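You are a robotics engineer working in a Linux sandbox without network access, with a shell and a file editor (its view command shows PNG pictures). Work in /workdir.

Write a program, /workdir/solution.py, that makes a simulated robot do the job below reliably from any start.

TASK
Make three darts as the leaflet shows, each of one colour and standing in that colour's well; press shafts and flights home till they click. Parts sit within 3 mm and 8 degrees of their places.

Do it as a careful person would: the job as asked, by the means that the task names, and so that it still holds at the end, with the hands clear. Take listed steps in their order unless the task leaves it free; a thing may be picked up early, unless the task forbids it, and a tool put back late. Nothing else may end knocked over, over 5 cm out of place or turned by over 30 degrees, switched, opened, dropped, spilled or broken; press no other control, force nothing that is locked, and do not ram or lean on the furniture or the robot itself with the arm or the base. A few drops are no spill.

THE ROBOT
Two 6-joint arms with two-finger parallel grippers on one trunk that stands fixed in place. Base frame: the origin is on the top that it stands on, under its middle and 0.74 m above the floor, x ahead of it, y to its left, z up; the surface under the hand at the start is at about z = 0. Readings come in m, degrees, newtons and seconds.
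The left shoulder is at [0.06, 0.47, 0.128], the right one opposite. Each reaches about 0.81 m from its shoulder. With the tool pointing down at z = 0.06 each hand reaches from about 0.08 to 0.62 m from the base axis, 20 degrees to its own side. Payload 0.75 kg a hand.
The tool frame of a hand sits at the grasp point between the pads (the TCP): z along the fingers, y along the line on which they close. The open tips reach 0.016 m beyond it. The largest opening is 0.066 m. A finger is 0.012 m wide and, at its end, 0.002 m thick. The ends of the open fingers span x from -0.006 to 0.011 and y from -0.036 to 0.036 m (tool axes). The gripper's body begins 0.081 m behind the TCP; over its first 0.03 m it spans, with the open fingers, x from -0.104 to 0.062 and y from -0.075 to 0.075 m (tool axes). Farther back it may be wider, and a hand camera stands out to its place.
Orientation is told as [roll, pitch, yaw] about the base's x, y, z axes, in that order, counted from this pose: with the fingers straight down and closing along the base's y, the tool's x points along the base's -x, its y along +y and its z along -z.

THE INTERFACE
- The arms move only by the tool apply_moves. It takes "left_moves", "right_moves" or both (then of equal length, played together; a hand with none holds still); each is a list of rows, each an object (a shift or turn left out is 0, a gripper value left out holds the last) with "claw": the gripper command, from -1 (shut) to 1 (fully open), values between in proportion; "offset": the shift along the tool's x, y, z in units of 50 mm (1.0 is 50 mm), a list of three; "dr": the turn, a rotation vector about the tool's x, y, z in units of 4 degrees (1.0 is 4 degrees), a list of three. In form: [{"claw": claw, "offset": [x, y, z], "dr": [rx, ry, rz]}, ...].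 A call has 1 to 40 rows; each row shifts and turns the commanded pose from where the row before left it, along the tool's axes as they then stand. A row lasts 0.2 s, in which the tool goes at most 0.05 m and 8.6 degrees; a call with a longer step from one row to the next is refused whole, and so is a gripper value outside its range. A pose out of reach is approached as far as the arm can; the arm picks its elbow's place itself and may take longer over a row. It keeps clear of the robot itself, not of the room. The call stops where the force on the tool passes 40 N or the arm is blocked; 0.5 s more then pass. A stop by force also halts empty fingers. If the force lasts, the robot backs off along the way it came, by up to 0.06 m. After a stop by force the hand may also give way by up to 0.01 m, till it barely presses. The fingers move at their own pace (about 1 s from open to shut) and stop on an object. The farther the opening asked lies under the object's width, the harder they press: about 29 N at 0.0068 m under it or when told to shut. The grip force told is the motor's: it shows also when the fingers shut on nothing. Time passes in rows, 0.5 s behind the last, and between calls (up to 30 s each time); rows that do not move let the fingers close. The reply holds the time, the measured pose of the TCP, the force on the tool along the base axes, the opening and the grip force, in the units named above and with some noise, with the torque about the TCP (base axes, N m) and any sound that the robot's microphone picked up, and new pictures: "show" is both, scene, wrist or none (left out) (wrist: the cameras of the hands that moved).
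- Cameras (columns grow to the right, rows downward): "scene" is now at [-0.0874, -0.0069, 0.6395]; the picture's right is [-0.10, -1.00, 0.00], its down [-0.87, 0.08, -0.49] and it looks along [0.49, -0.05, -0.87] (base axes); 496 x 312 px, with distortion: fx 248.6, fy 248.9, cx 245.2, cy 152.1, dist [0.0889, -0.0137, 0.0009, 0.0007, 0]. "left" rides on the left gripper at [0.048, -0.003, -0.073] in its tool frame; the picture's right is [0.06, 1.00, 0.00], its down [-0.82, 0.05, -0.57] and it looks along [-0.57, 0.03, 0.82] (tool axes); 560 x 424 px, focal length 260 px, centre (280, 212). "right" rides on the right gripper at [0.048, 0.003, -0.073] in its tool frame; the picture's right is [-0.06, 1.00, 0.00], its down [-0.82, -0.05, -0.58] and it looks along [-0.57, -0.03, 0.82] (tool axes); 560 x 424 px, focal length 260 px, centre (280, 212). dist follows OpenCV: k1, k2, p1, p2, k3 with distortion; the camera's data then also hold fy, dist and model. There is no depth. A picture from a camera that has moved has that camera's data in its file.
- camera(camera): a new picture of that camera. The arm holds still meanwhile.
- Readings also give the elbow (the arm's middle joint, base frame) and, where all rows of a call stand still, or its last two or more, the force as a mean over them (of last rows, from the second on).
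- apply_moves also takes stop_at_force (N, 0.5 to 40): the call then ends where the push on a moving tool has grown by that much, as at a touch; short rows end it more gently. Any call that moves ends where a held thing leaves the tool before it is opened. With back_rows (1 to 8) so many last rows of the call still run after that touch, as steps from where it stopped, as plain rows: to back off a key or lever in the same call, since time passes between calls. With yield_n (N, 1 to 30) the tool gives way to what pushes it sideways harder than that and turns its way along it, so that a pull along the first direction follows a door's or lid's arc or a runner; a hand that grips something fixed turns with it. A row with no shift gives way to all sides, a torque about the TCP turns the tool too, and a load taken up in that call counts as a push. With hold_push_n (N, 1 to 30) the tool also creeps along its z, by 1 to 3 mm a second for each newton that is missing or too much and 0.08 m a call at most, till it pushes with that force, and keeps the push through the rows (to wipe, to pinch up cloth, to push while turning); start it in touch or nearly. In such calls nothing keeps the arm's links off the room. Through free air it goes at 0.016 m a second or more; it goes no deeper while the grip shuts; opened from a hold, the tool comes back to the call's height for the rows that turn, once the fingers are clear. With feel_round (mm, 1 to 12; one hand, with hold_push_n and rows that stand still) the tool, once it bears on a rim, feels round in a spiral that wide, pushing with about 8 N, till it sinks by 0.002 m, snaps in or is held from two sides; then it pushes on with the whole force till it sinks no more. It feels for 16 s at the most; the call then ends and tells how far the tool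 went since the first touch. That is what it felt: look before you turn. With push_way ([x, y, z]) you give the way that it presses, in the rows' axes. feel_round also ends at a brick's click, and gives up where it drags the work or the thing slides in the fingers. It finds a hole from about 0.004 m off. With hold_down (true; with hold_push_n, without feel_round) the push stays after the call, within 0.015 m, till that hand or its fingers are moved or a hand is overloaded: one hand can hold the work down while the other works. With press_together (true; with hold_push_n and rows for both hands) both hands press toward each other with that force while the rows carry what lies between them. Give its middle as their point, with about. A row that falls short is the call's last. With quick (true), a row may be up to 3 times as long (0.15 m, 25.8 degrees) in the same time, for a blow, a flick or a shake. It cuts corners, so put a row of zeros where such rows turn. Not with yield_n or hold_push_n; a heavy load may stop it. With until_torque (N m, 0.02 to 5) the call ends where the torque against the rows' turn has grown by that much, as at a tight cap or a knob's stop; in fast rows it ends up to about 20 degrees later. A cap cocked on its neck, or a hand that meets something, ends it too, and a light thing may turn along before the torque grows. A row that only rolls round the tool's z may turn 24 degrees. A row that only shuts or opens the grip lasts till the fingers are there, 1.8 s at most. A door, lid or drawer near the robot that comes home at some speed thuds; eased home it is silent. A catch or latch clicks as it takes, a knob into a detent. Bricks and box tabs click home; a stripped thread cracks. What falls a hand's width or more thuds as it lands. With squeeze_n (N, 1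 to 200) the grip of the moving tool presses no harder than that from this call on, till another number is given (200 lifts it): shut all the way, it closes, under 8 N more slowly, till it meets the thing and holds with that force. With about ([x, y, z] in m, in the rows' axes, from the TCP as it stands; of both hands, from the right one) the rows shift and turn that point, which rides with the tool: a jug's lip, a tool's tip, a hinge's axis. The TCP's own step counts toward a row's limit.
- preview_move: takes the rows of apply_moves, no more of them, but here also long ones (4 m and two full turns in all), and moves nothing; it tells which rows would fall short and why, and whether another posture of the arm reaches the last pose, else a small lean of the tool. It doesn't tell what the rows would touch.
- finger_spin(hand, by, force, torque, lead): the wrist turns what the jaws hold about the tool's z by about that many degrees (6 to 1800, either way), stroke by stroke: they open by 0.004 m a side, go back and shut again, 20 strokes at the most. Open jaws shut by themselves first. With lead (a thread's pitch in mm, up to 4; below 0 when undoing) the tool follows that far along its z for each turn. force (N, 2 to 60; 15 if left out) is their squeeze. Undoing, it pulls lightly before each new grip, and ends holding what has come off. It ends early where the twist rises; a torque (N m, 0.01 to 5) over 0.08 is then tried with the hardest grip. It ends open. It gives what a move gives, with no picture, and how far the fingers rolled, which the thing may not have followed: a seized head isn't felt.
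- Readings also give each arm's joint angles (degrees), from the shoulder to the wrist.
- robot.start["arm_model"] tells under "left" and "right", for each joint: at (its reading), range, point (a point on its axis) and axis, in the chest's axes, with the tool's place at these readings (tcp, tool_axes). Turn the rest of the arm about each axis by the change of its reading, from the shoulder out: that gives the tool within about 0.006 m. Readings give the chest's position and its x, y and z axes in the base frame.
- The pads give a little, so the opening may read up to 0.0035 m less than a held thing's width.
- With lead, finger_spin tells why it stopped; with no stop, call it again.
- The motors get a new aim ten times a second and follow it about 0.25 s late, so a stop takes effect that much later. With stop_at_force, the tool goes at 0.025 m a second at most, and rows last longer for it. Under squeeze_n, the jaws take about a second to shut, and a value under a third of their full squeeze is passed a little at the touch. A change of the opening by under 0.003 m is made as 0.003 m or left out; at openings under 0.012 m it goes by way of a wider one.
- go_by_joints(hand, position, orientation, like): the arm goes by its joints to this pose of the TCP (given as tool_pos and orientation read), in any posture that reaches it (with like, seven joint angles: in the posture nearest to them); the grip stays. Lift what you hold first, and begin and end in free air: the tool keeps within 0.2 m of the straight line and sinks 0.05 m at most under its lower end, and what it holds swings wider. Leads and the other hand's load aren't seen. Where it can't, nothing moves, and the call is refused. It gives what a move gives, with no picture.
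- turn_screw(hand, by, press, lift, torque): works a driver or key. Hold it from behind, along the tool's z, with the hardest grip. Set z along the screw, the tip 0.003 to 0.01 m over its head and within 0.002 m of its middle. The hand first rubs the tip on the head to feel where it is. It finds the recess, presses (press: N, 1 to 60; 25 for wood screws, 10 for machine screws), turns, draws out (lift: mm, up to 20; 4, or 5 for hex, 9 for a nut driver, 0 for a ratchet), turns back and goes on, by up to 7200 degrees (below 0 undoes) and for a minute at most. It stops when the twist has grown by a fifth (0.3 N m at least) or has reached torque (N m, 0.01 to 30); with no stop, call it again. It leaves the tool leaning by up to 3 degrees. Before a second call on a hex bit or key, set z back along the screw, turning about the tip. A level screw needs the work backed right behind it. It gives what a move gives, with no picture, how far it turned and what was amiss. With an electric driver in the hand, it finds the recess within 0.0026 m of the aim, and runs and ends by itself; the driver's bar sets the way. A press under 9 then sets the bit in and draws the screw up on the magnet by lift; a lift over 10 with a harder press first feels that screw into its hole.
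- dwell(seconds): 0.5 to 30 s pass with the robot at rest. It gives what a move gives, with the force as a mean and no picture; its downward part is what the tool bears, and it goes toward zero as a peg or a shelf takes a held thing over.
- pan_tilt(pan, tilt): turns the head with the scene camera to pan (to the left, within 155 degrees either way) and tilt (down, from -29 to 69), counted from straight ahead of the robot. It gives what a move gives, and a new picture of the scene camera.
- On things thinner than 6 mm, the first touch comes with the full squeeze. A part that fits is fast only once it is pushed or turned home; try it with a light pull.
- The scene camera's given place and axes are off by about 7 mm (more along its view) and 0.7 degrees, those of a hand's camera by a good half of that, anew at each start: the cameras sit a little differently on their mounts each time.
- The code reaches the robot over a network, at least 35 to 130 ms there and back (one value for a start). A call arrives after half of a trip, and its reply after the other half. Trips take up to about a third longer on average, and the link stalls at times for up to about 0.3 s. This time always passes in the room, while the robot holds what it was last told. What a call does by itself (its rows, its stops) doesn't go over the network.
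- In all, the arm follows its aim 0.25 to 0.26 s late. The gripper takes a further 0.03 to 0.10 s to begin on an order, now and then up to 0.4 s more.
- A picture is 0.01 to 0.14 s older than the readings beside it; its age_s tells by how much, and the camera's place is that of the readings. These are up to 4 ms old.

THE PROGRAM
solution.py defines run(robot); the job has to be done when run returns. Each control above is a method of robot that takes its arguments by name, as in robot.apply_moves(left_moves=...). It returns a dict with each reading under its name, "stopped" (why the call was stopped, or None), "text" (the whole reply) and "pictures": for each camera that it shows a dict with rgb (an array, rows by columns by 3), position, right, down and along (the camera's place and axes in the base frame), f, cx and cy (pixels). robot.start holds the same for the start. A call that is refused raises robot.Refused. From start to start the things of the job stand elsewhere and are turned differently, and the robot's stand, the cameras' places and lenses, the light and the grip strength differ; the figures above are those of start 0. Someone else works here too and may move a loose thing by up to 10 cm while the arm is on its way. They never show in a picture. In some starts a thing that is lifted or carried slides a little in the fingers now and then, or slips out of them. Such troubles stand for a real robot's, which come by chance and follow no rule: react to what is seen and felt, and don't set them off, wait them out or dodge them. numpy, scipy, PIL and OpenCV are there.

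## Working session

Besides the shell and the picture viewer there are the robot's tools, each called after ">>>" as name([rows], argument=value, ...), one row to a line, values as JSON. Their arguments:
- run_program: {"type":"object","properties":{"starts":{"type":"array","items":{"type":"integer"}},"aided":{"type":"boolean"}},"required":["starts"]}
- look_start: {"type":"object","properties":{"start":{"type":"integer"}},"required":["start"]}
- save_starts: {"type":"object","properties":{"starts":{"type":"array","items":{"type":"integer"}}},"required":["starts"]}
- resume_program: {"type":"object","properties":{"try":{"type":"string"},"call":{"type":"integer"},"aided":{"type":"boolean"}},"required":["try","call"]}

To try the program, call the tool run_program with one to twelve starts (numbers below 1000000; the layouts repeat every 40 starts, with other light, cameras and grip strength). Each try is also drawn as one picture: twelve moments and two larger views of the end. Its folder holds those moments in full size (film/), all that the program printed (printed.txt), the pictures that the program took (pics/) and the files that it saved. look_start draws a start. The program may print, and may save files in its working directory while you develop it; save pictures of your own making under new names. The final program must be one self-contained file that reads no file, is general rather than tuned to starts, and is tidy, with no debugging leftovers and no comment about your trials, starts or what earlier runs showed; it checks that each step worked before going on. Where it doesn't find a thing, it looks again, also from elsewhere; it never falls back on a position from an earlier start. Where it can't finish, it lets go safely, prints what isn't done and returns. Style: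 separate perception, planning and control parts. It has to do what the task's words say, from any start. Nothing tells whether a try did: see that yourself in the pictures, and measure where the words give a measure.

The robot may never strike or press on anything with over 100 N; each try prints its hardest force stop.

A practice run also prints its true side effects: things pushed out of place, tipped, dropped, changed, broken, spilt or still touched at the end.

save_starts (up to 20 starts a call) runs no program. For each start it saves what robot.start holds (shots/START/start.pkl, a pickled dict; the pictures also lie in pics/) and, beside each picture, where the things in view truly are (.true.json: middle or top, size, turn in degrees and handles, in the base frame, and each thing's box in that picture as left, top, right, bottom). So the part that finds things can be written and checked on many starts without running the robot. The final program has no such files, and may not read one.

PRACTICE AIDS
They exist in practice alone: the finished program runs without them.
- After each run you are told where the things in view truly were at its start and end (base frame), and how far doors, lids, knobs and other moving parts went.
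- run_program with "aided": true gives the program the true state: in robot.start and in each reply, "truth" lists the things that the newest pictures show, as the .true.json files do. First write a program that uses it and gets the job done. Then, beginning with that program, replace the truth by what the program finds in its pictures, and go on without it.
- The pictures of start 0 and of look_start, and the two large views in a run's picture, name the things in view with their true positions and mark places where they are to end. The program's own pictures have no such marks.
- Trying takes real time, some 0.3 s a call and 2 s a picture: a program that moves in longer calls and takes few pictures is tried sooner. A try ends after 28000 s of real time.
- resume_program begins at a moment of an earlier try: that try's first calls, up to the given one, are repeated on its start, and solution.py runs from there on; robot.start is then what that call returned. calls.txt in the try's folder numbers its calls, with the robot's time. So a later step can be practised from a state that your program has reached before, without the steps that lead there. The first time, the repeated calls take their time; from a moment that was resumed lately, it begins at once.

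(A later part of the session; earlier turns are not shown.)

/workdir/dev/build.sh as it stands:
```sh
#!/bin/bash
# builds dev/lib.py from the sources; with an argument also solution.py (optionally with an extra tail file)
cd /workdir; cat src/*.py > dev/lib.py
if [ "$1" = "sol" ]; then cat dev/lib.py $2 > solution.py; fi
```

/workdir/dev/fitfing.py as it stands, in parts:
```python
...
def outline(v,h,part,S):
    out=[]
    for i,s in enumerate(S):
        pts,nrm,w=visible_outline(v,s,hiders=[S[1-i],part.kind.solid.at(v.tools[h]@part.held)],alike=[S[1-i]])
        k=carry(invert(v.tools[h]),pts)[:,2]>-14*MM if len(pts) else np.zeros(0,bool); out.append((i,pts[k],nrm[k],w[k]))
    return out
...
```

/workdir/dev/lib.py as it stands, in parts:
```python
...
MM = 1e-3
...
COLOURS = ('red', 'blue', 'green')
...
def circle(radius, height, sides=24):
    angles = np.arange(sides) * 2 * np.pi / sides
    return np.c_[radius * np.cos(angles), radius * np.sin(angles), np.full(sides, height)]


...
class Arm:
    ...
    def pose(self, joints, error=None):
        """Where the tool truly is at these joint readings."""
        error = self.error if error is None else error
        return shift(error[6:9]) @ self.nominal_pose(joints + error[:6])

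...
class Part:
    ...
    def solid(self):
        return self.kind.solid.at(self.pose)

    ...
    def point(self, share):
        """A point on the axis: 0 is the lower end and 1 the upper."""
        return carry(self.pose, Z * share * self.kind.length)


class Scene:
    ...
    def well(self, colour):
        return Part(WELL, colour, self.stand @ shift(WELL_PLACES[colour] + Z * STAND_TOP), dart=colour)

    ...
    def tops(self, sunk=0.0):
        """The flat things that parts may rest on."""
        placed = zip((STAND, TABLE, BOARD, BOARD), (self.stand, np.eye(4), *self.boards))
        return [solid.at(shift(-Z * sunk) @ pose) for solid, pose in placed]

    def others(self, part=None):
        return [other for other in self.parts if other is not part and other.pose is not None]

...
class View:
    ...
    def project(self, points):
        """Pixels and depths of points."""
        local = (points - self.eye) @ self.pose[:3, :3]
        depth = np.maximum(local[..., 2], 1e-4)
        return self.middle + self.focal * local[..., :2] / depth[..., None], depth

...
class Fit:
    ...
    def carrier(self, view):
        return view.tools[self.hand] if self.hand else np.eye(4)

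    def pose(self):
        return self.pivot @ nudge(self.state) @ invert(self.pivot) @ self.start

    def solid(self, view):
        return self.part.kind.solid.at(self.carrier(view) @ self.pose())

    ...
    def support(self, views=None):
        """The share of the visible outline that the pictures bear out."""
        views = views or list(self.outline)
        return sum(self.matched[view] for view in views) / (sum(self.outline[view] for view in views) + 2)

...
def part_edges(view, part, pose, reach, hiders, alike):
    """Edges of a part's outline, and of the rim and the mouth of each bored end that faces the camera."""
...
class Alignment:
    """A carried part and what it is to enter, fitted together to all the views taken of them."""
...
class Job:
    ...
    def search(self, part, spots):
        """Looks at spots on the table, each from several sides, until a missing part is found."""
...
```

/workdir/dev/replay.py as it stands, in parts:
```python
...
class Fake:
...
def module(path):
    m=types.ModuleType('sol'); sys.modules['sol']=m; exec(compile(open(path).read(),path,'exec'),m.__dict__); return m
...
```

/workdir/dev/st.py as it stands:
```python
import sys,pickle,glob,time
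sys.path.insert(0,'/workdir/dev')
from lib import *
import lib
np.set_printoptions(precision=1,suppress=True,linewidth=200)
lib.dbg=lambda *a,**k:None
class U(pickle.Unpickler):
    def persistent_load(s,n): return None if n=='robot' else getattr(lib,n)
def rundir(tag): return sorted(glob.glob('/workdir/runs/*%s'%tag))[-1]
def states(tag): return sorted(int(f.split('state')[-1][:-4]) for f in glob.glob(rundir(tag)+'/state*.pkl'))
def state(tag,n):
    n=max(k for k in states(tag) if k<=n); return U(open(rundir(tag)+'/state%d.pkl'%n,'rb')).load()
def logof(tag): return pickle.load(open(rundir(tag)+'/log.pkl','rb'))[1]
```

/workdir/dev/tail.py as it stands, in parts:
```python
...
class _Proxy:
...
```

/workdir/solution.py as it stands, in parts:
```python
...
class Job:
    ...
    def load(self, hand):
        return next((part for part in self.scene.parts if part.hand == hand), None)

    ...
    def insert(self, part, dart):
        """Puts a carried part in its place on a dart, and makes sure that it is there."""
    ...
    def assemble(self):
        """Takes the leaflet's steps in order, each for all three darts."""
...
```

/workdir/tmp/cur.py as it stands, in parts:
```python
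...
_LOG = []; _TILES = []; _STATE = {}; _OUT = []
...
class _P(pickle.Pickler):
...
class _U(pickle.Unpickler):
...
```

```bash
cd /workdir; cat src/40_pictures.py; sed -n 296,326p src/80_job.py
```

```text
# =============================================================================
# Perception: pictures and edges
# =============================================================================

BETWEEN_ARMS = 1.5 * MM     # how far the two calibrated arms may disagree


def above(value, limit, width):
    """A soft test that goes from 0 to 1 as the value passes the limit."""
    return np.clip(0.5 + (value - limit) / width, 0, 1)


def colour_gains(images):
    """The gains that turn the table in a camera's pictures a middling grey."""
    pixels = np.array(images)[:, ::3, ::3].reshape(-1, 3).astype(np.float32)
    red, green, blue = np.log(pixels + 6).T
    greyish = (pixels.max(1) > 90) & (np.abs(red - green + 0.09) < 0.12) & (np.abs(blue - green) < 0.15)
    return 150 / np.median(pixels[greyish], axis=0) if greyish.any() else np.ones(3)


def likeness(colour, rgb):
    """How much each pixel looks like a named material or a sampled colour, from 0 to 1."""
    logs = np.log(rgb.astype(np.float32) + 6)
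    red, green, blue = np.moveaxis(logs, -1, 0)
    if not isinstance(colour, str):
        return above(0.25, np.abs(logs - np.log(colour + 6)).max(-1), 0.35)
    if colour == 'red':
        return above(red - green, 0.55, 0.25) * above(blue - green, -0.32, 0.1)
    if colour == 'green':
        return above(green - red, 0.2, 0.25) * above(green - blue, 0.13, 0.12)
    if colour == 'blue':
        return above(blue - red, 0.35, 0.25) * above(blue - green, 0.17, 0.12)
    if colour == 'brass':
        return above(2 * green - blue - red, 0.23, 0.2) * above(0.24, np.abs(red - green - 0.2), 0.08)
    if colour == 'wood':
        return above(red - blue, 0.17, 0.12) * above(green - red, -0.5, 0.1)
    return above(-green, -np.log(95), 0.4)      # dark


class View:
    """A hand camera's picture, with the state of both arms when it was taken."""

    def __init__(self, reply, hand, arms, gains):
        picture = reply['pictures'][hand]
        self.hand = hand
        self.image = cv2.GaussianBlur(np.ascontiguousarray(picture['rgb']), (0, 0), 0.7)
        self.balance(gains)
        self.size = np.array(self.image.shape[1::-1])
        self.focal = picture['f']
        self.middle = self.true_middle = np.array([picture['cx'], picture['cy']]) - 0.5
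        self.wobble = 0.45 * MM     # how far what it shows may be shifted
        self.joints = {h: arms[h].read_joints(reply) for h in HANDS}
        self.openings = {h: reply[h + '_opening'] for h in HANDS}
        self.place(arms)

    def balance(self, gains):
        self.image = np.clip(self.image * gains + 0.5, 0, 255).astype(np.uint8)

    def place(self, arms):
        """Works out where the camera and the hands were, by the arms' calibration."""
        self.pose = arms[self.hand].camera_pose(self.joints[self.hand])
        self.eye = self.pose[:3, 3]
        self.tools = {h: arms[h].pose(self.joints[h]) for h in HANDS}
        other = partner(self.hand)
        # What it may see of the robot: its own two fingers, the other two, and the rest of the other arm.
        self.hands = (placed_fingers(FINGERS, self.tools[self.hand], self.openings[self.hand])
                      + placed_fingers(FINGER_LOOKS, self.tools[other], self.openings[other])
                      + arms[other].solids(self.joints[other], self.openings[other])[2:])

    def project(self, points):
        """Pixels and depths of points."""
        local = (points - self.eye) @ self.pose[:3, :3]
        depth = np.maximum(local[..., 2], 1e-4)
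        return self.middle + self.focal * local[..., :2] / depth[..., None], depth

    def drift(self, point):
        """The shift that keeps a point on its pixel, now that the view has been registered."""
        return self.pose[:3, :2] @ (self.true_middle - self.middle) * self.project(point)[1] / self.focal

    def frames(self, pixels, border=3):
        return ((pixels > border) & (pixels < self.size - 1 - border)).all(-1)

    def at_height(self, pixel, height):
        """The point at some height that a pixel looks at."""
        ray = self.pose[:3, :3] @ np.r_[(pixel - self.middle) / self.focal, 1]
        return self.eye + ray * (height - self.eye[2]) / min(ray[2], -1e-3)

    def sample(self, pixels):
        """Colours at a two-dimensional array of pixels."""
        return cv2.remap(self.image, pixels.astype(np.float32), None, cv2.INTER_LINEAR,
                         borderMode=cv2.BORDER_REPLICATE)

    def mask(self, colour, level=0.5):
        return (likeness(colour, self.image) > level) & (self.image.max(2) > 30)

    def blobs(self, colour, least=12, level=0.5):
        """The patches of one colour, each as an array of pixels."""
        mask = self.mask(colour, level)
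        _, labels, stats, _ = cv2.connectedComponentsWithStats(mask.astype(np.uint8))
        return [np.argwhere(labels[y:y + h, x:x + w] == i)[:, ::-1] + (x, y)
                for i, (x, y, w, h, area) in enumerate(stats) if i and area >= least]

    def motion_rows(self, points, normals):
        """How many pixels the points move along picture normals for a twist about the origin."""
        pixels, depth = self.project(points)
        slant = -((pixels - self.middle) * normals).sum(1) / self.focal
        gradient = np.c_[normals, slant] @ self.pose[:3, :3].T * (self.focal / depth)[:, None]
        return np.c_[gradient, np.cross(points, gradient)]


@dataclass
class Edges:
    """The outline of a model in one view, set against the edges found there."""
    normals: np.ndarray         # in the picture, away from the coloured side
    rows: np.ndarray            # see View.motion_rows
    weights: np.ndarray
    offsets: np.ndarray         # pixels from the outline to the edge
    found: np.ndarray
    swelling: np.ndarray = 0.0  # pixels that the outline moves for each metre that the model is thicker
    hollow: bool = False        # whether it is the edge of a hole


def visible_outline(view, solid, hiders=(), alike=(), floor=-1.0):
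    """Points of a solid's outline above `floor` that should show as edges, with normals and weights.

    `hiders` matter where they stand in front, things of like colour also behind.
    """
    points, outward, along = solid.contour(view.eye)
    pixels, depth = view.project(points)
    kept = view.frames(pixels) & (depth > 0.03) & (points[:, 2] > floor)
    beside = points + outward * (2 * depth / view.focal)[:, None]
    tests = [(other, points, 0.3 * MM, 1.0) for other in (*view.hands[:4], *hiders) if other is not solid]
    tests += [(other, points, 2 * MM, 1.0) for other in view.hands[4:]]
    tests += [(other, beside, 0.0, 9.0) for other in (solid, *alike)]
    for other, targets, margin, upto in tests:
        if kept.any():
            kept[kept] = ~other.blocks(view.eye, targets[kept], margin, upto)
    spans = np.linalg.norm(view.project(points[kept] + along[kept])[0] - pixels[kept], axis=1)
    return points[kept], unit(outward[kept] @ view.pose[:3, :2]), np.minimum(spans / 3, 1)


def edge_offsets(view, pixels, normals, colour, reach):
    """Searches along each normal for the place where a colour ends."""
    steps = np.arange(-reach - 4, reach + 4.1, 0.5)
    rgb = view.sample(pixels[:, None] + normals[:, None] * steps[:, None]).astype(np.float32)
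    looks = likeness(colour, rgb)[None]
    if str(colour) == 'brass':      # glare makes it as pale as wood
        looks = np.r_[looks, 0.7 * likeness('wood', rgb)[None]]
    inner = np.arange(8, len(steps) - 8)
    contrast = sum(looks[..., inner - k] - looks[..., inner + k] for k in (2, 3, 4, 5)).max(0) / 4
    sharpness = (looks[..., inner - 1] - looks[..., inner + 1]).max(0)
    best = np.argmax(contrast + 0.05 * sharpness - 0.1 * np.abs(steps[inner]) / reach, axis=1)
    line = np.arange(len(best))
    change = rgb[line, inner[best] + 4] - rgb[line, inner[best] - 4]
    slope = np.maximum(np.einsum('nsc,nc->ns', np.gradient(rgb, axis=1), change), 0)
    offsets = steps[inner[best]]
    for _ in range(4):
        weights = slope ** 2 * np.exp(-0.3 * (steps - offsets[:, None]) ** 2) + 1e-9
        offsets = weights @ steps / weights.sum(1)
    return offsets, contrast[line, best] > 0.45


def find_edges(view, solid, colour, reach, hollow=False, **hidden):
    """Edges near a solid's outline, or None if it is out of sight. A hollow has the colour outside."""
    points, normals, weights = visible_outline(view, solid, **hidden)
    if weights.sum() < 1:
        return None
    normals = -normals if hollow else normals
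    pixels, depth = view.project(points)
    return Edges(normals, view.motion_rows(points, normals), weights,
                 *edge_offsets(view, pixels, normals, colour, reach), view.focal / depth, hollow)


def robust_step(rows, offsets, weights, state, spread, tolerance):
    """The change of a state that best explains measured offsets, and its covariance.

    Beforehand the state is expected at zero within `spread`. Offsets that stay
    unexplained by more than `tolerance` count less and less.
    """
    scaled, step = rows * spread, np.zeros(len(state))
    for widening in (4, 2, 1.4, 1, 1, 1):
        misses = (offsets - scaled @ step) / (tolerance * widening)
        trust = weights / tolerance ** 2 / (1 + misses ** 2)
        information = scaled.T @ (scaled * trust[:, None]) + np.eye(len(state))
        step = np.linalg.solve(information, scaled.T @ (offsets * trust) - state / spread)
    return step * spread, np.linalg.inv(information) * np.outer(spread, spread)


def register(view, outline, colour):
    """Shifts a view so that it shows a coloured outline where that is believed to be, if it shows enough of it.

    Returns how far the view may still be off there.
    """
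    points, normals, weights = outline
    if weights.sum() < 12:
        return np.inf
    pixels, depth = view.project(points)
    scale = view.focal / depth.mean()

    def match(slide):
        offsets, found = edge_offsets(view, pixels + slide * scale, normals, colour, 2)
        return (weights @ (found & (np.abs(offsets) < 1.5)) + 10) * (1 - np.linalg.norm(slide) / (40 * MM))

    slide = max(box(range(-6, 7), range(-6, 7), (0,))[:, :2], key=match) * scale
    offsets, found = edge_offsets(view, pixels + slide, normals, colour, 2)
    step, covariance = robust_step(normals, offsets, weights * found, np.zeros(2), np.full(2, 2 * MM * scale), 0.5)
    matched = weights @ (found & (np.abs(offsets - normals @ step) < 1))
    dbg('    register', colour, (slide + step) / scale / MM, matched, matched / weights.sum())
    if matched < max(0.45 * weights.sum(), 10):
        return np.inf
    view.middle = view.middle + slide + step
    return np.sqrt(np.trace(covariance)) / scale


def register_by_fingers(view, load, subject):
    """Brings a view into line with the other hand's fingertips, for measuring at a point near them."""
    fingers, tip = view.hands[2:4], carry(view.tools[partner(view.hand)], Z * TIP)
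    outline = [np.concatenate(items) for items in
               zip(*(visible_outline(view, finger, [load], fingers) for finger in fingers))]
    near = np.linalg.norm(outline[0] - tip, axis=1) < 35 * MM
    left = register(view, [items[near] for items in outline], 'dark')
    view.wobble = min(left + 0.2 * MM + 0.012 * np.linalg.norm(subject - tip), BETWEEN_ARMS)


        return shift(goal.target.point(1) + Z * height) @ spin @ invert(part.held)

    def offset(self, part, goal):
        """From the mouth to a carried part's lower end."""
        return self.carried(part)[:3, 3] - goal.target.point(1)

    def depth(self, part, goal):
        dbg('   in', self.offset(part, goal) / MM, self.rig.reply[part.hand + '_contact_force'], self.rig.reply[part.hand + '_grip_force'], self.rig.reply.get('heard'))
        return -self.offset(part, goal)[2]

    def watch(self, part, goal, station, across, shunned):
        """Aims the empty hand's camera at a carried part and its mouth, at right angles to a direction."""
        target = goal.target
        reserved = [solid for joints in station.postures for solid in self.arms[part.hand].solids(joints, 0.03)]
        marks = np.vstack([carry(self.carried(part), cylinder(part.kind.radius, 0, 8 * MM, 6)),
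                           carry(target.pose, circle(target.kind.radius, target.kind.length, 12))])
        self.aim_camera(partner(part.hand), marks, side_on(across), target, reserved, shunned)

    def look_at_load(self, part):
        """Views of a carried part from its own hand and from the watching one."""
        views = self.rig.look(part.hand, partner(part.hand))
        register_by_fingers(views[1], part.kind.painted.at(self.carried(part)), self.carried(part)[:3, 3])
        return views

    def line_up(self, part, goal, shunned):
        """Brings a carried part just above its mouth by what both cameras see, and returns the Station.

        The watching hand keeps away from the `shunned` postures, and adds its own to them.
        """
        rig, hand, watcher, target = self.rig, part.hand, partner(part.hand), goal.target
        for _ in range(3):
```

```bash
cd /workdir; cat dev/replay.py dev/rerun.py dev/talign.py; ls runs/047_start1021/*.pkl; ls runs; sed -n 1,80p src/70_rig.py
```

```text
"""Replays a logged try through the run's own (or the present) program."""
import os; os.environ['OMP_NUM_THREADS']='1'
import sys,pickle,types,numpy as np
np.set_printoptions(precision=1,suppress=True,linewidth=220)
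class End(BaseException): pass
class Fake:
    class Refused(Exception): pass
    def __init__(s,d,upto=10**9): s.start,s.log=pickle.load(open(d+'/log.pkl','rb')); s.i=0; s.upto=min(upto,len(s.log))
    def __getattr__(s,name):
        def call(**k):
            if s.i>=s.upto: raise End()
            n,a,r=s.log[s.i]; s.i+=1
            if n!=name: print('replay mismatch at',s.i,n,name); raise End()
            return r
        return call
def module(path):
    m=types.ModuleType('sol'); sys.modules['sol']=m; exec(compile(open(path).read(),path,'exec'),m.__dict__); return m
def replay(d,m=None,upto=10**9):
    m=m or module(d+'/solution.py'); f=Fake(d,upto); J=[]
    oi=m.Job.__init__
    def init(self,r): oi(self,r); J.append(self)
    m.Job.__init__=init; m.fake=f
    try: m._run(m._Proxy(f))
    except End: pass
    except Exception as e: print('ended:',repr(e))
    return m,J[0]
# replays a run with the present sources (only valid while the motions stay the same) and prints matching trace lines
import sys,glob,subprocess
sys.path.insert(0,'/workdir/dev')
from replay import *
d=sorted(glob.glob('/workdir/runs/*%s*'%sys.argv[1]))[-1]
src=open(d+'/solution.py').read().split('# ---------------- development only')[0] if len(sys.argv)>3 and sys.argv[3]=='own' else open('/workdir/dev/lib.py').read()
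open('/workdir/tmp/cur.py','w').write(src+open('/workdir/dev/tail.py').read())
m,job=replay(d,module('/workdir/tmp/cur.py'))
import re
for l in m._OUT:
    if re.search(sys.argv[2],l): print(l[:200])
from st import *
import io,os
def load(f):
    blob,batches=U(open(f,'rb')).load()
    for _,views,_ in batches:
        for v in views:
            if v.hand=='right': v.hands=v.hands[-2:]+v.hands[:-2]
    return (*U(io.BytesIO(blob)).load(),batches)
if 'SET' in os.environ: exec(os.environ['SET'],lib.__dict__)
def single(view,fit,point,scene,other):
    """where a fitted part's point truly shows in one view: a shift across the line of sight"""
    pose=fit.carrier(view)@fit.pose(); d=unit(point-view.eye); side=unit(np.cross(Z,d)); up=np.cross(d,side)
    piv=shift(point); piv[:3,:3]=np.c_[side,up,d]; best=None
    for s in (-3,0,3):
        f=Fit(fit.part,shift(side*s*MM)@pose,piv,np.array([4*MM,4*MM,1e-6,1e-6,1e-6,1.5*DEG]))
        sc=copy.copy(scene); o=copy.copy(other.part); o.pose=other.carrier(view)@other.pose(); sc.parts=[p for p in scene.parts if p is not other.part]+[o]
        refine([f],[view],sc,(4,3,2,2),wobble=0)
        m=sum(f.matched.values())
        if best is None or m>best[0]: best=(m,s*MM+f.state[0],f.support())
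    return best,side
def test(f,verbose=False):
    part,target,scene,batches=load(f); al=Alignment(part,target,scene); R=[]
    for n,views,truth in batches:
        try: cov=al.add(views)
        except Setback as e: R.append(None); break
        end=carry(views[0].tools[part.hand],part.held[:3,3]); mouth=target.point(1); row=[]
        if verbose or n==batches[-1][0]:
          for v in views:
            a,side=single(v,al.fits[0],end,scene,al.fits[1]); b,_=single(v,al.fits[1],mouth,scene,al.fits[0])
            row.append(((a[1]-b[1])/MM if min(a[0],b[0])>6 and min(a[2],b[2])>0.5 else np.nan,a[0],b[0]))
        R.append((row,[x.support(views) for x in al.fits],np.sqrt(np.linalg.eigvalsh(cov))[1]/MM,(end-mouth)/MM))
        if verbose: print(n,np.array(row).ravel(),'sup %.2f %.2f sd %.1f'%(*R[-1][1],R[-1][2]),R[-1][3],al.fits[0].state[3:]/DEG)
    return R
if __name__=='__main__':
    if len(sys.argv)>1 and sys.argv[1]=='-v':
        for k in sys.argv[2:]: test(glob.glob('/workdir/tmp/align/*%s*'%k)[0],True)
        sys.exit()
    for kind in ('nose','shaft','collar','flight'):
        E=[]; bad=[]
        for f in sorted(glob.glob('/workdir/tmp/align/*%s.pkl'%kind)):
            R=test(f); tag=f.split('start')[-1][:6]
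            if R[-1] is None: bad.append(tag+'!'); continue
            row,sup,sd,off=R[-1]; E.append((row[0][0],row[1][0],*sup,sd))
            if np.nanmax(np.abs([row[0][0],row[1][0],0]))>0.9: bad.append('%s(%.1f,%.1f)'%(tag,row[0][0],row[1][0]))
        E=np.array(E); print(kind,len(E),'own n%d rms %.2f | watcher n%d rms %.2f | support %.2f %.2f sd %.2f'%(np.isfinite(E[:,0]).sum(),np.sqrt(np.nanmean(E[:,0]**2)),np.isfinite(E[:,1]).sum(),np.sqrt(np.nanmean(E[:,1]**2)),*E[:,2:].mean(0)),*bad)
runs/047_start1021/log.pkl
runs/047_start1021/state111.pkl
runs/047_start1021/state119.pkl
runs/047_start1021/state144.pkl
runs/047_start1021/state155.pkl
runs/047_start1021/state188.pkl
runs/047_start1021/state204.pkl
runs/047_start1021/state216.pkl
runs/047_start1021/state235.pkl
runs/047_start1021/state245.pkl
runs/047_start1021/state270.pkl
runs/047_start1021/state279.pkl
runs/047_start1021/state288.pkl
runs/047_start1021/state306.pkl
runs/047_start1021/state319.pkl
runs/047_start1021/state350.pkl
runs/047_start1021/state362.pkl
runs/047_start1021/state388.pkl
runs/047_start1021/state401.pkl
runs/047_start1021/state428.pkl
runs/047_start1021/state438.pkl
runs/047_start1021/state480.pkl
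runs/047_start1021/state491.pkl
runs/047_start1021/state513.pkl
runs/047_start1021/state56.pkl
runs/047_start1021/state77.pkl
runs/047_start1021/state86.pkl
031_start10
031_start11
031_start12
031_start13
031_start3
031_start9
033_start1
033_start12
033_start14
033_start20
033_start4
033_start6
034_start21
034_start22
034_start23
034_start24
034_start25
034_start26
034_start27
034_start28
034_start29
034_start30
037_start31
037_start32
037_start33
037_start34
037_start35
037_start36
037_start37
037_start38
037_start39
037_start44
037_start46
037_start68
038_start121
038_start122
038_start123
038_start124
038_start125
038_start126
038_start127
038_start128
038_start129
038_start130
039_start131
039_start132
039_start133
039_start134
039_start135
039_start136
040_start132
040_start133
040_start134
040_start137
040_start138
040_start139
041_start160
041_start171
041_start172
041_start173
041_start174
041_start175
041_start176
041_start177
041_start178
041_start179
041_start180
041_start212
042_start171
042_start241
042_start242
042_start243
042_start244
042_start245
042_start246
042_start247
043_start1008
043_start1009
043_start1010
043_start1011
043_start1012
043_start1013
043_start1014
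043_start1015
043_start1016
043_start1017
043_start1018
043_start1019
044_start171
045_start260
045_start261
045_start262
045_start263
045_start264
045_start265
046_start1020
046_start1021
046_start1022
046_start1023
046_start1024
046_start1025
046_start1026
046_start1027
046_start1028
046_start1029
046_start1030
046_start1031
047_start1021
047_start1023
# =============================================================================
# Control: moving soft joints accurately
# =============================================================================

PLAY = np.array([0.05, 0.5, 0.35, 0.18, 0.2, 0.16]) * DEG      # friction lag of a moving joint
GREATEST_SAG = 2 * DEG
FULL_SQUEEZE, FIN_SQUEEZE = 200, 8      # newtons


class Rig:
    """The link to the robot.

    A joint trails its command by a steady sag, and by its friction against the
    way it last went. Both are added to the commands, and the sag is learnt anew
    from each free move.
    """

    def __init__(self, robot):
        self.robot = robot
        self.arms = {hand: Arm(hand) for hand in HANDS}
        for arm in self.arms.values():
            arm.read_mount(robot.start)
        self.clicks = 0
        self._note(robot.start)
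        self.gains = {hand: np.ones(3) for hand in HANDS}
        self.command = dict(self.joints)
        self.aim = dict(self.joints)
        self.freedom = dict.fromkeys(HANDS, 1.0)
        self.sag = {hand: np.zeros(6) for hand in HANDS}
        self.way = {hand: np.zeros(6) for hand in HANDS}
        self.asked = {hand: self.opening(hand) for hand in HANDS}

    def _note(self, reply):
        self.reply = reply
        self.clicks += any(sound in str(reply.get('heard')) for sound in ('snap', 'click'))
        self.joints = {hand: arm.read_joints(reply) for hand, arm in self.arms.items()}

    def _play(self, rows, **options):
        """One call of apply_moves with rows for each hand."""
        try:
            self._note(self.robot.apply_moves(**{hand + '_moves': rows[hand] for hand in rows}, **options))
        except self.robot.Refused as refusal:
            raise Setback(f'a move was refused: {refusal}') from None
        if self.reply['stopped']:
            for hand in rows:
                self.command[hand] = self.aim[hand] = self.joints[hand]
                self.freedom[hand] = 0
            raise Setback(f'a move was stopped: {self.reply["stopped"]}')

    def tool(self, hand):
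        return self.arms[hand].pose(self.joints[hand])

    def opening(self, hand):
        return self.reply[hand + '_opening']

    def lift_force(self, hand):
        """How hard something pushes the hand up, the joints' friction included."""
        return self.reply[hand + '_contact_force'][2]

    def solids(self, hand):
        return self.arms[hand].solids(self.joints[hand], self.opening(hand))

    def look(self, *hands):
        """Lets the arms come to rest and returns a view from each of these hands."""
        self._play({hand: [{}] for hand in hands}, show='wrist')
        return [View(self.reply, hand, self.arms, self.gains[hand]) for hand in hands]

    def balance(self, views):
        """Sets each camera's white balance by these views, and applies it to them."""
        for hand in HANDS:
            own = [view for view in views if view.hand == hand]
            gains = colour_gains([view.image for view in own])
            self.gains[hand] = self.gains[hand] * gains
            for view in own:
                view.balance(gains)

    def _rows(self, hand, commands, start):
        """Rows of apply_moves through commanded postures, and the posture after each row."""
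        arm, rows, reached = self.arms[hand], [], []
        for end in commands:
```

```bash
cd /workdir; cat > dev/grab.py <<'E'
# grab.py tag state upto : replays from a saved state with the run's own program and dumps every Alignment (start state + batches of views)
import sys,glob,io,copy,pickle
sys.path.insert(0,'/workdir/dev')
from replay import *
def grab(d,n,upto,m=None):
    m=m or module(d+'/solution.py'); f=Fake(d,upto) if not hasattr(m,'fake') else m.fake; m.fake=f; f.i=n; f.upto=min(upto,len(f.log))
    m._STATE['robot']=m._Proxy(f); m._LOG[:]=f.log[:n]; m._save=lambda *a:None
    job=m._U(open(d+'/state%d.pkl'%n,'rb')).load()[0]
    A=m.Alignment; out=[]
    if not hasattr(A,'oi'): A.oi,A.oa=A.__init__,A.add
    def dump(o): b=io.BytesIO(); m._P(b).dump(o); return b.getvalue()
    def init(s,part,target,scene): s.rec=[dump((part,target,scene)),[]]; out.append((part.kind.name,f.i,s.rec)); A.oi(s,part,target,scene)
    def add(s,views): s.rec[1].append((f.i,dump(views),f.log[f.i-1][2].get('truth'))); return A.oa(s,views)
    A.__init__,A.add=init,add
    try: job.assemble()
    except End: pass
    return m,out
if __name__=='__main__':
    d=sorted(glob.glob('/workdir/runs/*%s'%sys.argv[1]))[-1]
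    m,out=grab(d,int(sys.argv[2]),int(sys.argv[3]))
    for k,i,rec in out: pickle.dump(rec,open('/workdir/tmp/al2/%s_%d_%s.pkl'%(d.split('/')[-1],i,k),'wb')); print(k,i,len(rec[1]))
    print('\n'.join(l[:150] for l in m._OUT if 'support' in l or 'SETB' in l))
E
mkdir -p tmp/al2; time dev/py dev/grab.py 047_start1021 155 180;  dev/py dev/grab.py 047_start1023 $(ls runs/047_start1023/state*.pkl | sed 's/.*state//;s/.pkl//' | sort -n | awk '$1<200' | tail -1) 214; ls -la tmp/al2
```

```text
Setback with the green dart: the green nose is not seen where it should be.
shaft 176 2
 176 268.5     support green shaft [8.1 9.4] [92, 48] [-0.   0.  -0.1] [ 0. -0. -0.]
 176 268.5     support green nose [0.  9.3] [42] [ 1.8 -1.1 -0.8] [-0.  -2.5  0. ]
 179 273.4     support green shaft [9.6 9.6] [92, 48, 87, 71] [0.1 0.1 0.2] [ 0.1  0.1 -0.1]
 179 273.4     support green nose [2.4 2.4] [47, 18, 37] [ 0.8 -1.   0. ] [-0.4 -2.4  0. ]
 179 273.4 SETBACK green shaft the green nose is not seen where it should be 
shaft 200 4
 200 290.9     support green shaft [8.8 9.4] [84, 91] [-0.1  0.  -0.7] [-0. -0. -0.]
 200 290.9     support green nose [0.  9.2] [46] [ 0.7 -0.9 -0.2] [-0.3 -1.5  0. ]
 206 301.9     support green shaft [9.5 7. ] [88, 92, 84, 91] [ 0.7 -0.1 -0.8] [-0.1 -0.1  0. ]
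 206 301.9     support green nose [0.  8.9] [44, 44] [ 1.2 -0.6 -0.5] [-0.7 -2.   0. ]
 209 308.1     support green shaft [9.4 9.7] [84, 90, 82, 91, 79, 73] [ 0.2 -0.  -0.4] [-0.   0.  -0.1]
 209 308.1     support green nose [2.1 7.3] [45, 8, 45, 10, 32] [-0.8 -0.2 -1.3] [-0.7 -2.   0. ]
 213 314.7     support green shaft [9.6 9.7] [87, 91, 83, 92, 81, 74, 81, 70] [ 1.2 -0.1 -0. ] [ 0.   0.1 -0. ]
 213 314.7     support green nose [3.7 7. ] [45, 3, 45, 3, 32, 4, 33] [-0.9  0.3 -2.2] [-0.9 -2.6  0. ]
total 43336
drwxr-xr-x  2 agent agent     4096 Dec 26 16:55 .
drwxr-xr-x 17 agent agent     4096 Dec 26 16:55 ..
-rw-r--r--  1 agent agent 20981609 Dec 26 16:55 047_start1021_176_shaft.pkl
-rw-r--r--  1 agent agent 23382218 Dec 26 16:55 047_start1023_200_shaft.pkl
real	0m5.243s
user	0m5.058s
sys	0m0.141s
```

```bash
cd /workdir; cat > dev/val.py <<'E'
from st import *
import io
def load(f):
    blob,batches=pickle.load(open(f,'rb'))
    return (*U(io.BytesIO(blob)).load(),[(n,U(io.BytesIO(v)).load(),t) for n,v,t in batches])
def tile(v,fits,scene,centre,S=4,R=50):
    c=np.clip(v.project(centre)[0],(R,R-15),v.size-R); M=np.array([[S,0,(R-c[0])*S],[0,S,(R-c[1])*S]])
    t=cv2.warpAffine(v.image[...,::-1],M,(2*R*S,2*R*S),flags=cv2.INTER_CUBIC)
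    for fit in fits:
        around=[(p.colour,p.solid()) for p in scene.others() if p not in [f.part for f in fits]]+[(o.part.colour,o.solid(v)) for o in fits if o is not fit]
        hid=scene.fixtures+[s for _,s in around]+scene.tops(sunk=MM); around+=[(c,scene.well(c).solid()) for c in COLOURS]
        pts=[]; o=lib.visible_outline
        def spy(*a,**k): r=o(*a,**k); pts.append(r) if r[2].sum()>=1 else 0; return r
        lib.visible_outline=spy
        E=part_edges(v,fit.part,fit.carrier(v)@fit.pose(),4,hid,[s for c,s in around if c==fit.part.colour]); lib.visible_outline=o
        for e,(p,_,_) in zip(E,pts):
            for q,n,off,ok in zip(v.project(p)[0],e.normals,e.offsets,e.found):
                cv2.circle(t,tuple((M@np.r_[q,1]).round().astype(int)),1,(255,255,255),-1)
                if ok: cv2.circle(t,tuple((M@np.r_[q+n*off,1]).round().astype(int)),1,(0,0,255),-1)
    return t
if __name__=='__main__':
    part,target,scene,batches=load(glob.glob('/workdir/tmp/al2/*%s*'%sys.argv[1])[0]); al=Alignment(part,target,scene); T=[]
    for n,views,truth in batches:
        try: al.add(views)
        except Setback as e: print(n,e)
        print(n,[[round(f.support([v]),2) for v in al.views] for f in al.fits],[round(al.fits[1].outline[v]) for v in al.views],al.fits[1].state[:3]/MM,[round(v.wobble/MM,2) for v in al.views])
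        T.append([tile(v,al.fits,scene,target.point(.8)) for v in al.views[-4:]])
    T=[r+[r[0]*0]*(4-len(r)) for r in T]
    cv2.imwrite('/workdir/tmp/a.png',np.vstack([np.hstack(r) for r in T]))
E
dev/build.sh; cd dev; ./py val.py 1021_176
```

```text
176 [[np.float64(0.81), np.float64(0.94)], [0.0, np.float64(0.93)]] [0, 42] [ 1.8 -1.1 -0.8] [0.45, 1.5]
179 the green nose is not seen where it should be
179 [[np.float64(0.84), np.float64(0.9), np.float64(0.96), np.float64(0.96)], [0.0, np.float64(0.62), np.float64(0.24), np.float64(0.24)]] [0, 47, 18, 37] [ 0.8 -1.   0. ] [0.45, 1.5, 0.45, 1.5]
```

View /workdir/tmp/a.png

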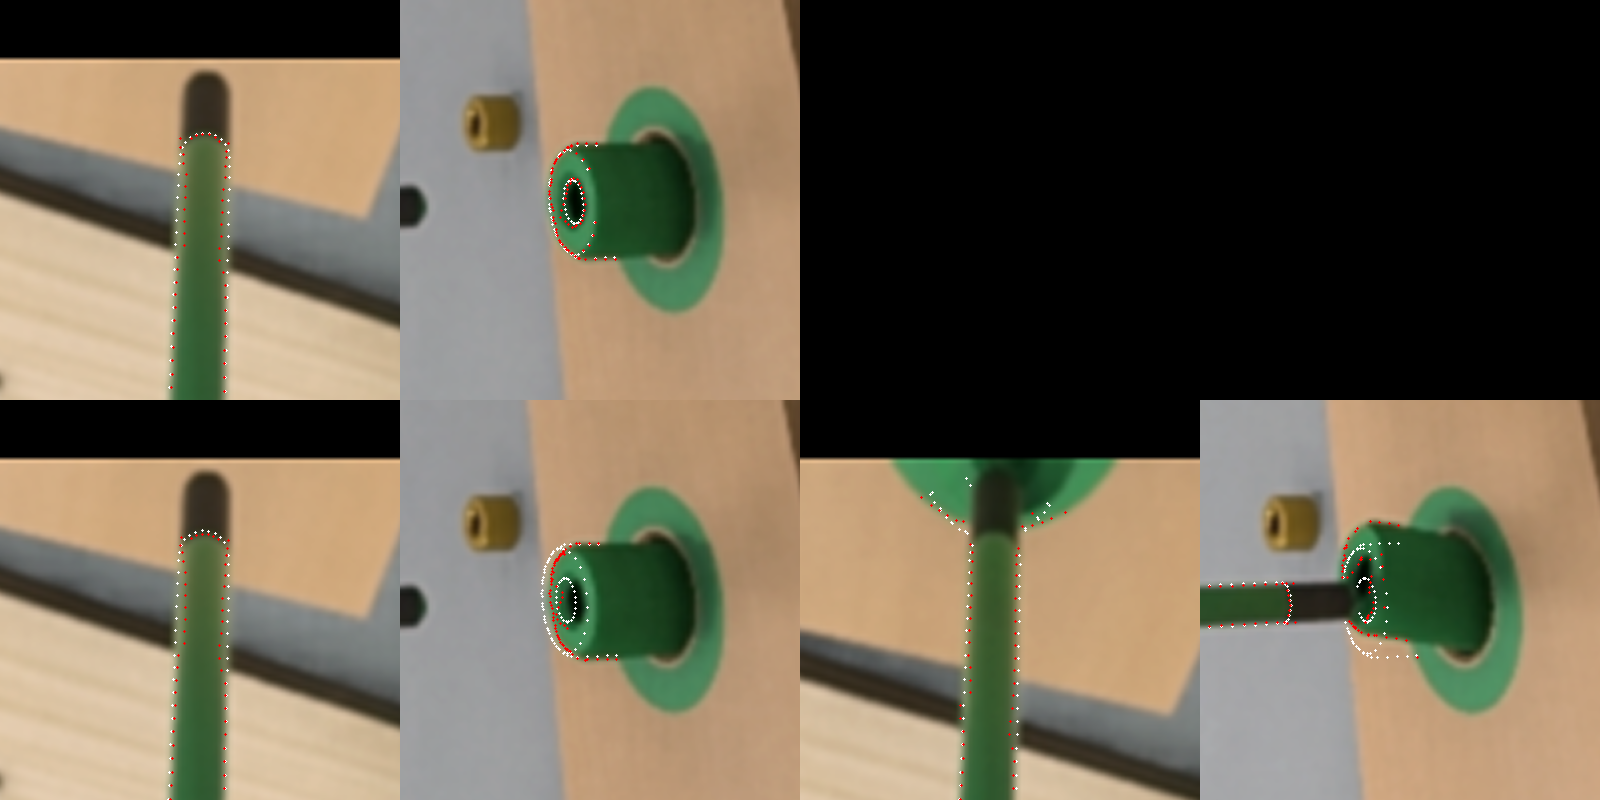

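```bash
cd /workdir; sed -n 80,260p src/70_rig.py
```

```text
        for end in commands:
            for count in itertools.count(1):
                postures = np.linspace(start, end, count + 1)
                poses = [arm.nominal_pose(joints) for joints in postures]
                moves = np.array([twist_of(invert(a) @ b) for a, b in zip(poses, poses[1:])])
                if (np.linalg.norm(moves.reshape(-1, 2, 3), axis=2) < (0.042, 8 * DEG)).all():
                    break
            rows += [{'offset': (move[:3] / 0.05).tolist(), 'dr': (move[3:] / (4 * DEG)).tolist()}
                     for move in moves]
            reached += list(postures[1:])
            start = end
        return rows, reached

    def reaches(self, hand, path):
        """Whether the robot itself finds a path from its present posture in reach."""
        rows, _ = self._rows(hand, path, self.command[hand])
        while len(rows) > 40:
            first, second = (nudge(np.r_[np.array(row['offset']) * 0.05, np.array(row['dr']) * 4 * DEG])
                             for row in rows[:2])
            move = twist_of(first @ second)
            rows[:2] = [{'offset': (move[:3] / 0.05).tolist(), 'dr': (move[3:] / (4 * DEG)).tolist()}]
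        try:
            return 'short' not in self.robot.preview_move(**{hand + '_moves': rows})['text']
        except self.robot.Refused:
            return False

    def _send(self, hand, commands, **options):
        """Plays commanded postures."""
        rows, reached = self._rows(hand, commands, self.command[hand])
        rows[0]['claw'] = float(np.clip(2 * self.asked[hand] / FULL_OPENING - 1, -1, 1))
        for first in range(0, len(rows), 40):
            self._play({hand: rows[first:first + 40]}, **options)
            self.command[hand] = reached[:first + 40][-1]

    def follow(self, hand, path, opening=None, freedom=1.0):
        """Moves through postures, one row each at least.

        `freedom` is how far the readings after the move tell the sag: 0 if it may end in touch.
        """
        if opening is not None:
            self.asked[hand] = opening
        way, commands = self.way[hand], []
        if self.freedom[hand]:
            lag = self.command[hand] - self.joints[hand] - PLAY * way
            sag = np.clip(lag, -GREATEST_SAG, GREATEST_SAG)
            self.command[hand] = self.command[hand] - (lag - sag)       # the rest was never carried out
            self.sag[hand] += self.freedom[hand] * (sag - self.sag[hand])
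        here = self.origin(hand)
        for joints in path:
            moving = np.abs(joints - here) > 0.05 * DEG
            way[moving] = np.sign(joints - here)[moving]
            here = np.where(moving, joints, here)
            commands.append(joints + self.sag[hand] + PLAY * way)
        self.aim[hand], self.freedom[hand] = path[-1], freedom
        self._send(hand, commands)

    def origin(self, hand):
        """The posture that the next move counts from."""
        return self.joints[hand] if self.freedom[hand] == 1 else self.aim[hand]

    def glide(self, hand, *tools, step=12 * MM, **how):
        """Moves the tool through poses along straight lines."""
        arm, path = self.arms[hand], []
        for start, end in zip((arm.pose(self.origin(hand)), *tools), tools):
            leg = straight(arm, start, end, step)
            if leg is None:
                raise NoWay(f'the {hand} hand cannot reach that far')
            path += leg
        self.follow(hand, path, **how)

    def settle(self, hand, tool, point, back, tolerance):
        """Tries to bring the tool to a pose, and a point in its frame to within tolerances along x, y and z.

        Friction makes small steps erratic, so a miss is mended by going `back` and coming again.
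        A firm touch ends that. Tells whether the tool got there, roughly at least.
        """
        approach, misses = [shift(back * share) @ tool for share in (1, 1, 0.75, 0.5, 0.25, 0)], []
        firm = max(self.lift_force(hand), 0) + 11
        for widening in (1, 1, 1.2, 1.4, 1.7, 2, 2.5, 3):
            self.glide(hand, *approach, freedom=0.6)
            misses.append(carry(self.tool(hand), point) - carry(tool, point))
            dbg('   settle', misses[-1] / MM)
            if self.lift_force(hand) > firm:
                dbg('   TOUCH', self.lift_force(hand), firm)
                self.relax(hand)
                break
            if np.linalg.norm(misses[-1] / tolerance) < widening:
                return True
            if len(misses) > 3 and np.linalg.norm(np.mean(misses[-3:], axis=0)) > 3 * MM:
                break
        return np.linalg.norm(misses[-1]) < 3 * MM

    def push(self, hand, tool, force):
        """Exerts that much more force, and draws the tool back to the pose that it is to keep meanwhile.

        Only the shoulder and the elbow give way under load; the wrist is held by its friction.
        """
        arm, joints = self.arms[hand], self.joints[hand]
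        kept = arm.joints_for(tool, JOINT_SLACK)
        give = arm.torques(joints, force, tool[:3, 3]) / STIFFNESS * (1, 1, 1, 0, 0, 0)
        self.freedom[hand] = 0
        self._send(hand, [self.command[hand] + give + (0 if kept is None else 0.7 * (kept - joints))])

    def relax(self, hand):
        """Takes all push off, the hand staying where it is."""
        self.aim[hand], self.freedom[hand] = self.joints[hand], 0
        self.way[hand][:] = 0
        self._send(hand, [self.joints[hand] + self.sag[hand]])

    def grip(self, hand, opening, squeeze=FULL_SQUEEZE):
        """Sets the fingers, the arm staying as it is, and returns the opening reached."""
        self.asked[hand] = opening
        self._send(hand, [self.command[hand]], squeeze_n=squeeze)
        self.freedom[hand] = 0
        return self.opening(hand)
```

```bash
cd /workdir; cat > dev/over.py <<'E'
import re,glob,sys,numpy as np,collections
R=collections.defaultdict(list)
for f in sorted(sum([glob.glob('/workdir/runs/%s*/trace.txt'%t) for t in sys.argv[1:]],[])):
    L=open(f).read().split('\n'); kind=None
    for i,l in enumerate(L):
        if ' support ' in l and ' support ' not in L[i-1]: kind=l.split()[4]
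        if 'line up' in l:
            h=float(re.search(r'\[(.*?)\]',l).group(1).split()[2]); lean=float(re.search(r'lean (\S+)',l).group(1)); S=[]
            for k in L[i+1:]:
                if 'settle' not in k: break
                S.append([float(x) for x in re.search(r'\[(.*?)\]',k).group(1).split()])
            if S and lean<5: R[kind,h>12].append((S[0][2],min(s[2] for s in S),np.hypot(*S[int(np.argmin([s[2] for s in S]))][:2]),len(S),f.split('/')[-2]+':'+l.split()[0]))
for k,v in sorted(R.items()):
    z=np.array([x[:4] for x in v]); print(k,len(v),'first z pct',np.percentile(z[:,0],[0,5,25,50,75,95,100]).round(1),'min z pct',np.percentile(z[:,1],[0,2,5,25,50]).round(1),'n<-3.5:',(z[:,1]<-3.5).sum(),'steps %.1f'%z[:,3].mean())
    print('    ',[(x[4],x[1],round(x[2],1)) for x in sorted(v,key=lambda x:x[1])[:4]])
E
dev/py dev/over.py 038 039 040 041 042 045 047
```

```text
('collar', False) 31 first z pct [-6.7 -5.2 -0.7  0.4  1.3  4.   5.2] min z pct [-6.7 -6.4 -5.6 -2.6 -1. ] n<-3.5: 6 steps 3.4
     [('047_start1023:411', -6.7, np.float64(0.5)), ('040_start133:758', -6.2, np.float64(1.2)), ('041_start175:315', -4.9, np.float64(0.4)), ('038_start127:347', -4.8, np.float64(0.6))]
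('collar', True) 146 first z pct [-9.4 -5.8 -2.3  0.7  2.2  5.1 12. ] min z pct [-9.4 -7.  -6.2 -3.3 -1.8] n<-3.5: 35 steps 4.3
     [('039_start131:475', -9.4, np.float64(2.0)), ('040_start133:791', -7.5, np.float64(2.2)), ('042_start171:372', -7.4, np.float64(0.6)), ('047_start1023:354', -6.9, np.float64(0.7))]
('flight', False) 118 first z pct [-3.9 -1.8  0.   0.8  1.5  2.7  4.5] min z pct [-4.3 -3.5 -2.5 -1.1 -0.4] n<-3.5: 3 steps 3.4
     [('042_start246:498', -4.3, np.float64(1.6)), ('040_start134:1647', -3.9, np.float64(0.6)), ('041_start180:471', -3.7, np.float64(0.5)), ('041_start176:409', -3.2, np.float64(1.3))]
('flight', True) 151 first z pct [-2.9 -2.   0.1  1.1  2.1  3.2  4.3] min z pct [-3.4 -2.9 -2.8 -1.5 -0.7] n<-3.5: 0 steps 4.2
     [('041_start177:562', -3.4, np.float64(0.8)), ('040_start134:1601', -3.3, np.float64(1.6)), ('040_start137:573', -3.0, np.float64(0.9)), ('040_start134:1637', -2.9, np.float64(0.6))]
('nose', False) 34 first z pct [-5.1 -3.8 -1.   0.4  1.2  2.8  5. ] min z pct [-5.1 -4.6 -3.8 -2.6 -1.4] n<-3.5: 2 steps 4.0
     [('039_start136:196', -5.1, np.float64(0.9)), ('045_start263:117', -4.3, np.float64(2.1)), ('038_start126:75', -3.5, np.float64(1.0)), ('042_start246:88', -3.3, np.float64(0.4))]
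('nose', True) 153 first z pct [-5.8 -3.  -0.1  1.2  2.3  5.1  8.4] min z pct [-7.6 -5.5 -5.3 -2.9 -1.5] n<-3.5: 31 steps 4.4
     [('047_start1023:96', -7.6, np.float64(1.2)), ('041_start175:102', -5.8, np.float64(1.0)), ('042_start241:70', -5.7, np.float64(1.2)), ('038_start121:106', -5.5, np.float64(1.7))]
('shaft', False) 90 first z pct [-7.6 -4.  -1.4  0.   1.8  4.3  7.2] min z pct [-7.6 -5.9 -5.8 -3.1 -1.2] n<-3.5: 15 steps 4.2
     [('045_start262:176', -7.6, np.float64(0.1)), ('041_start174:179', -6.0, np.float64(2.1)), ('038_start127:201', -5.9, np.float64(1.5)), ('041_start160:205', -5.8, np.float64(1.4))]
('shaft', True) 149 first z pct [-9.8 -6.3 -3.1  0.   1.3  2.9  8.5] min z pct [-9.8 -7.9 -7.1 -4.7 -3.5] n<-3.5: 73 steps 4.6
     [('041_start179:220', -9.8, np.float64(1.6)), ('038_start121:215', -8.1, np.float64(2.7)), ('041_start173:173', -8.0, np.float64(2.1)), ('039_start133:312', -7.9, np.float64(3.1))]
```

```bash
cd /workdir; cat > dev/over2.py <<'E'
import re,glob,sys,numpy as np,collections
np.set_printoptions(precision=2,suppress=True,linewidth=200)
R=collections.defaultdict(list); D=collections.defaultdict(list)
vec=lambda l:np.array([float(x) for x in re.search(r'\[(.*?)\]',l).group(1).split()])
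for f in sorted(sum([glob.glob('/workdir/runs/%s*/trace.txt'%t) for t in sys.argv[1:]],[])):
    L=open(f).read().split('\n'); kind=None
    for i,l in enumerate(L):
        if ' support ' in l and ' support ' not in L[i-1]: kind=l.split()[4]
        if 'line up' in l:
            h=vec(l)[2]; lean=float(re.search(r'lean (\S+)',l).group(1)); S=[]
            for k in L[i+1:]:
                if 'settle' not in k: break
                S.append(vec(k))
            if S and lean<5 and h>12: R[kind].append(np.array(S))
            if 'saved' in L[i+1]:
                seq=[]
                for k in L[i+2:]:
                    if 'saved' in k or 'line up' in k or 'travel' in k: break
                    seq.append(k)
                ins=[vec(k) for k in seq if ' in [' in k]
                if len(ins)>1: D[kind].append((h,np.hypot(*ins[1][:2]),np.hypot(*(ins[1]-ins[0])[:2]),any('EASED' in k for k in seq),any('JAM' in k for k in seq)))
for k,v in R.items():
    print(k,'mean z by step',np.array([np.mean([s[j,2] for s in v if len(s)>j]) for j in range(7)]),'sd',np.array([np.std([s[j,2] for s in v if len(s)>j]) for j in range(7)]),'corr',np.array([np.corrcoef([(s[j,2],s[j+1,2]) for s in v if len(s)>j+1],rowvar=False)[0,1] for j in range(4)]))
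for s in R['shaft'][-14:]: print(s[:,2])
for k,v in D.items():
    v=np.array(v)
    for lo,hi in ((-9,3),(3,5),(5,7),(7,20)):
        m=(v[:,0]>=lo)&(v[:,0]<hi); print(k,lo,hi,m.sum(),'lateral, drift, eased, jam',v[m,1:].mean(0) if m.any() else '')
E
dev/py dev/over2.py 037 038 039 040 041 042 045 047; grep -n "^HOVER" src/*.py
```

```text
nose mean z by step [ 1.09 -0.13 -0.32 -0.38 -0.06 -0.26 -0.63] sd [2.39 1.87 1.75 1.66 1.78 1.55 2.08] corr [ 0.56  0.22  0.1  -0.01]
shaft mean z by step [-0.84 -1.53 -1.1  -1.07  0.14  0.06  0.83] sd [2.97 1.94 2.27 2.35 2.55 2.35 2.18] corr [0.18 0.07 0.23 0.3 ]
collar mean z by step [-0.02 -0.14 -0.18  0.13  0.35  0.22 -0.93] sd [3.34 1.97 1.69 1.62 1.82 2.05 1.79] corr [0.54 0.17 0.26 0.18]
flight mean z by step [ 1.12  0.28  0.06 -0.13  0.03  0.27  0.06] sd [1.47 1.05 1.05 1.11 0.93 0.97 0.74] corr [ 0.41  0.18 -0.12 -0.05]
[ 1.8  1.1 -2.8 -1.1]
[ 1.8  0.7  0.3 -0.7 -3.7 -3.6 -0.2]
[-5.  -2.  -0.7 -0.1 -2.1  0.4]
[-0.3 -2.2 -2.7 -0.9 -1.6]
[-5.1 -1.2  2.8 -1.1]
[ 1.5 -0.9]
[ 1.7  0.9 -2.1 -0.1]
[-6.2  0.8]
[-4.6 -1.   2.2 -1.6  1.2]
[ 2.8  1.3 -0.4 -1.3]
[-5.4 -0.3  0.6  0.7  1.2  3.   4.1]
[ 1.7  0.3 -1.2 -3.   1.4]
[-3.7 -2.9  3.1 -2.6 -1.6]
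[ 2.5 -1.   0.6]
nose -9 3 44 lateral, drift, eased, jam [0.63 0.61 0.16 0.  ]
nose 3 5 129 lateral, drift, eased, jam [0.66 0.71 0.17 0.02]
nose 5 7 15 lateral, drift, eased, jam [0.61 0.75 0.27 0.  ]
nose 7 20 1 lateral, drift, eased, jam [1.71 2.19 0.   0.  ]
shaft -9 3 46 lateral, drift, eased, jam [0.76 0.63 0.02 0.  ]
shaft 3 5 98 lateral, drift, eased, jam [0.86 0.67 0.01 0.  ]
shaft 5 7 31 lateral, drift, eased, jam [0.94 0.83 0.03 0.  ]
shaft 7 20 8 lateral, drift, eased, jam [0.8  0.68 0.   0.  ]
collar -9 3 38 lateral, drift, eased, jam [0.71 0.51 0.   0.  ]
collar 3 5 116 lateral, drift, eased, jam [0.69 0.54 0.   0.01]
collar 5 7 25 lateral, drift, eased, jam [0.8  0.54 0.   0.  ]
collar 7 20 2 lateral, drift, eased, jam [1.35 0.92 0.   0.  ]
flight -9 3 32 lateral, drift, eased, jam [0.79 0.82 0.53 0.03]
flight 3 5 145 lateral, drift, eased, jam [0.74 0.84 0.42 0.06]
flight 5 7 11 lateral, drift, eased, jam [0.87 1.14 0.18 0.09]
flight 7 20 0 lateral, drift, eased, jam 
src/65_grips.py:7:HOVER = 27 * MM             # a part first stops this far above the mouth that it is to enter
```

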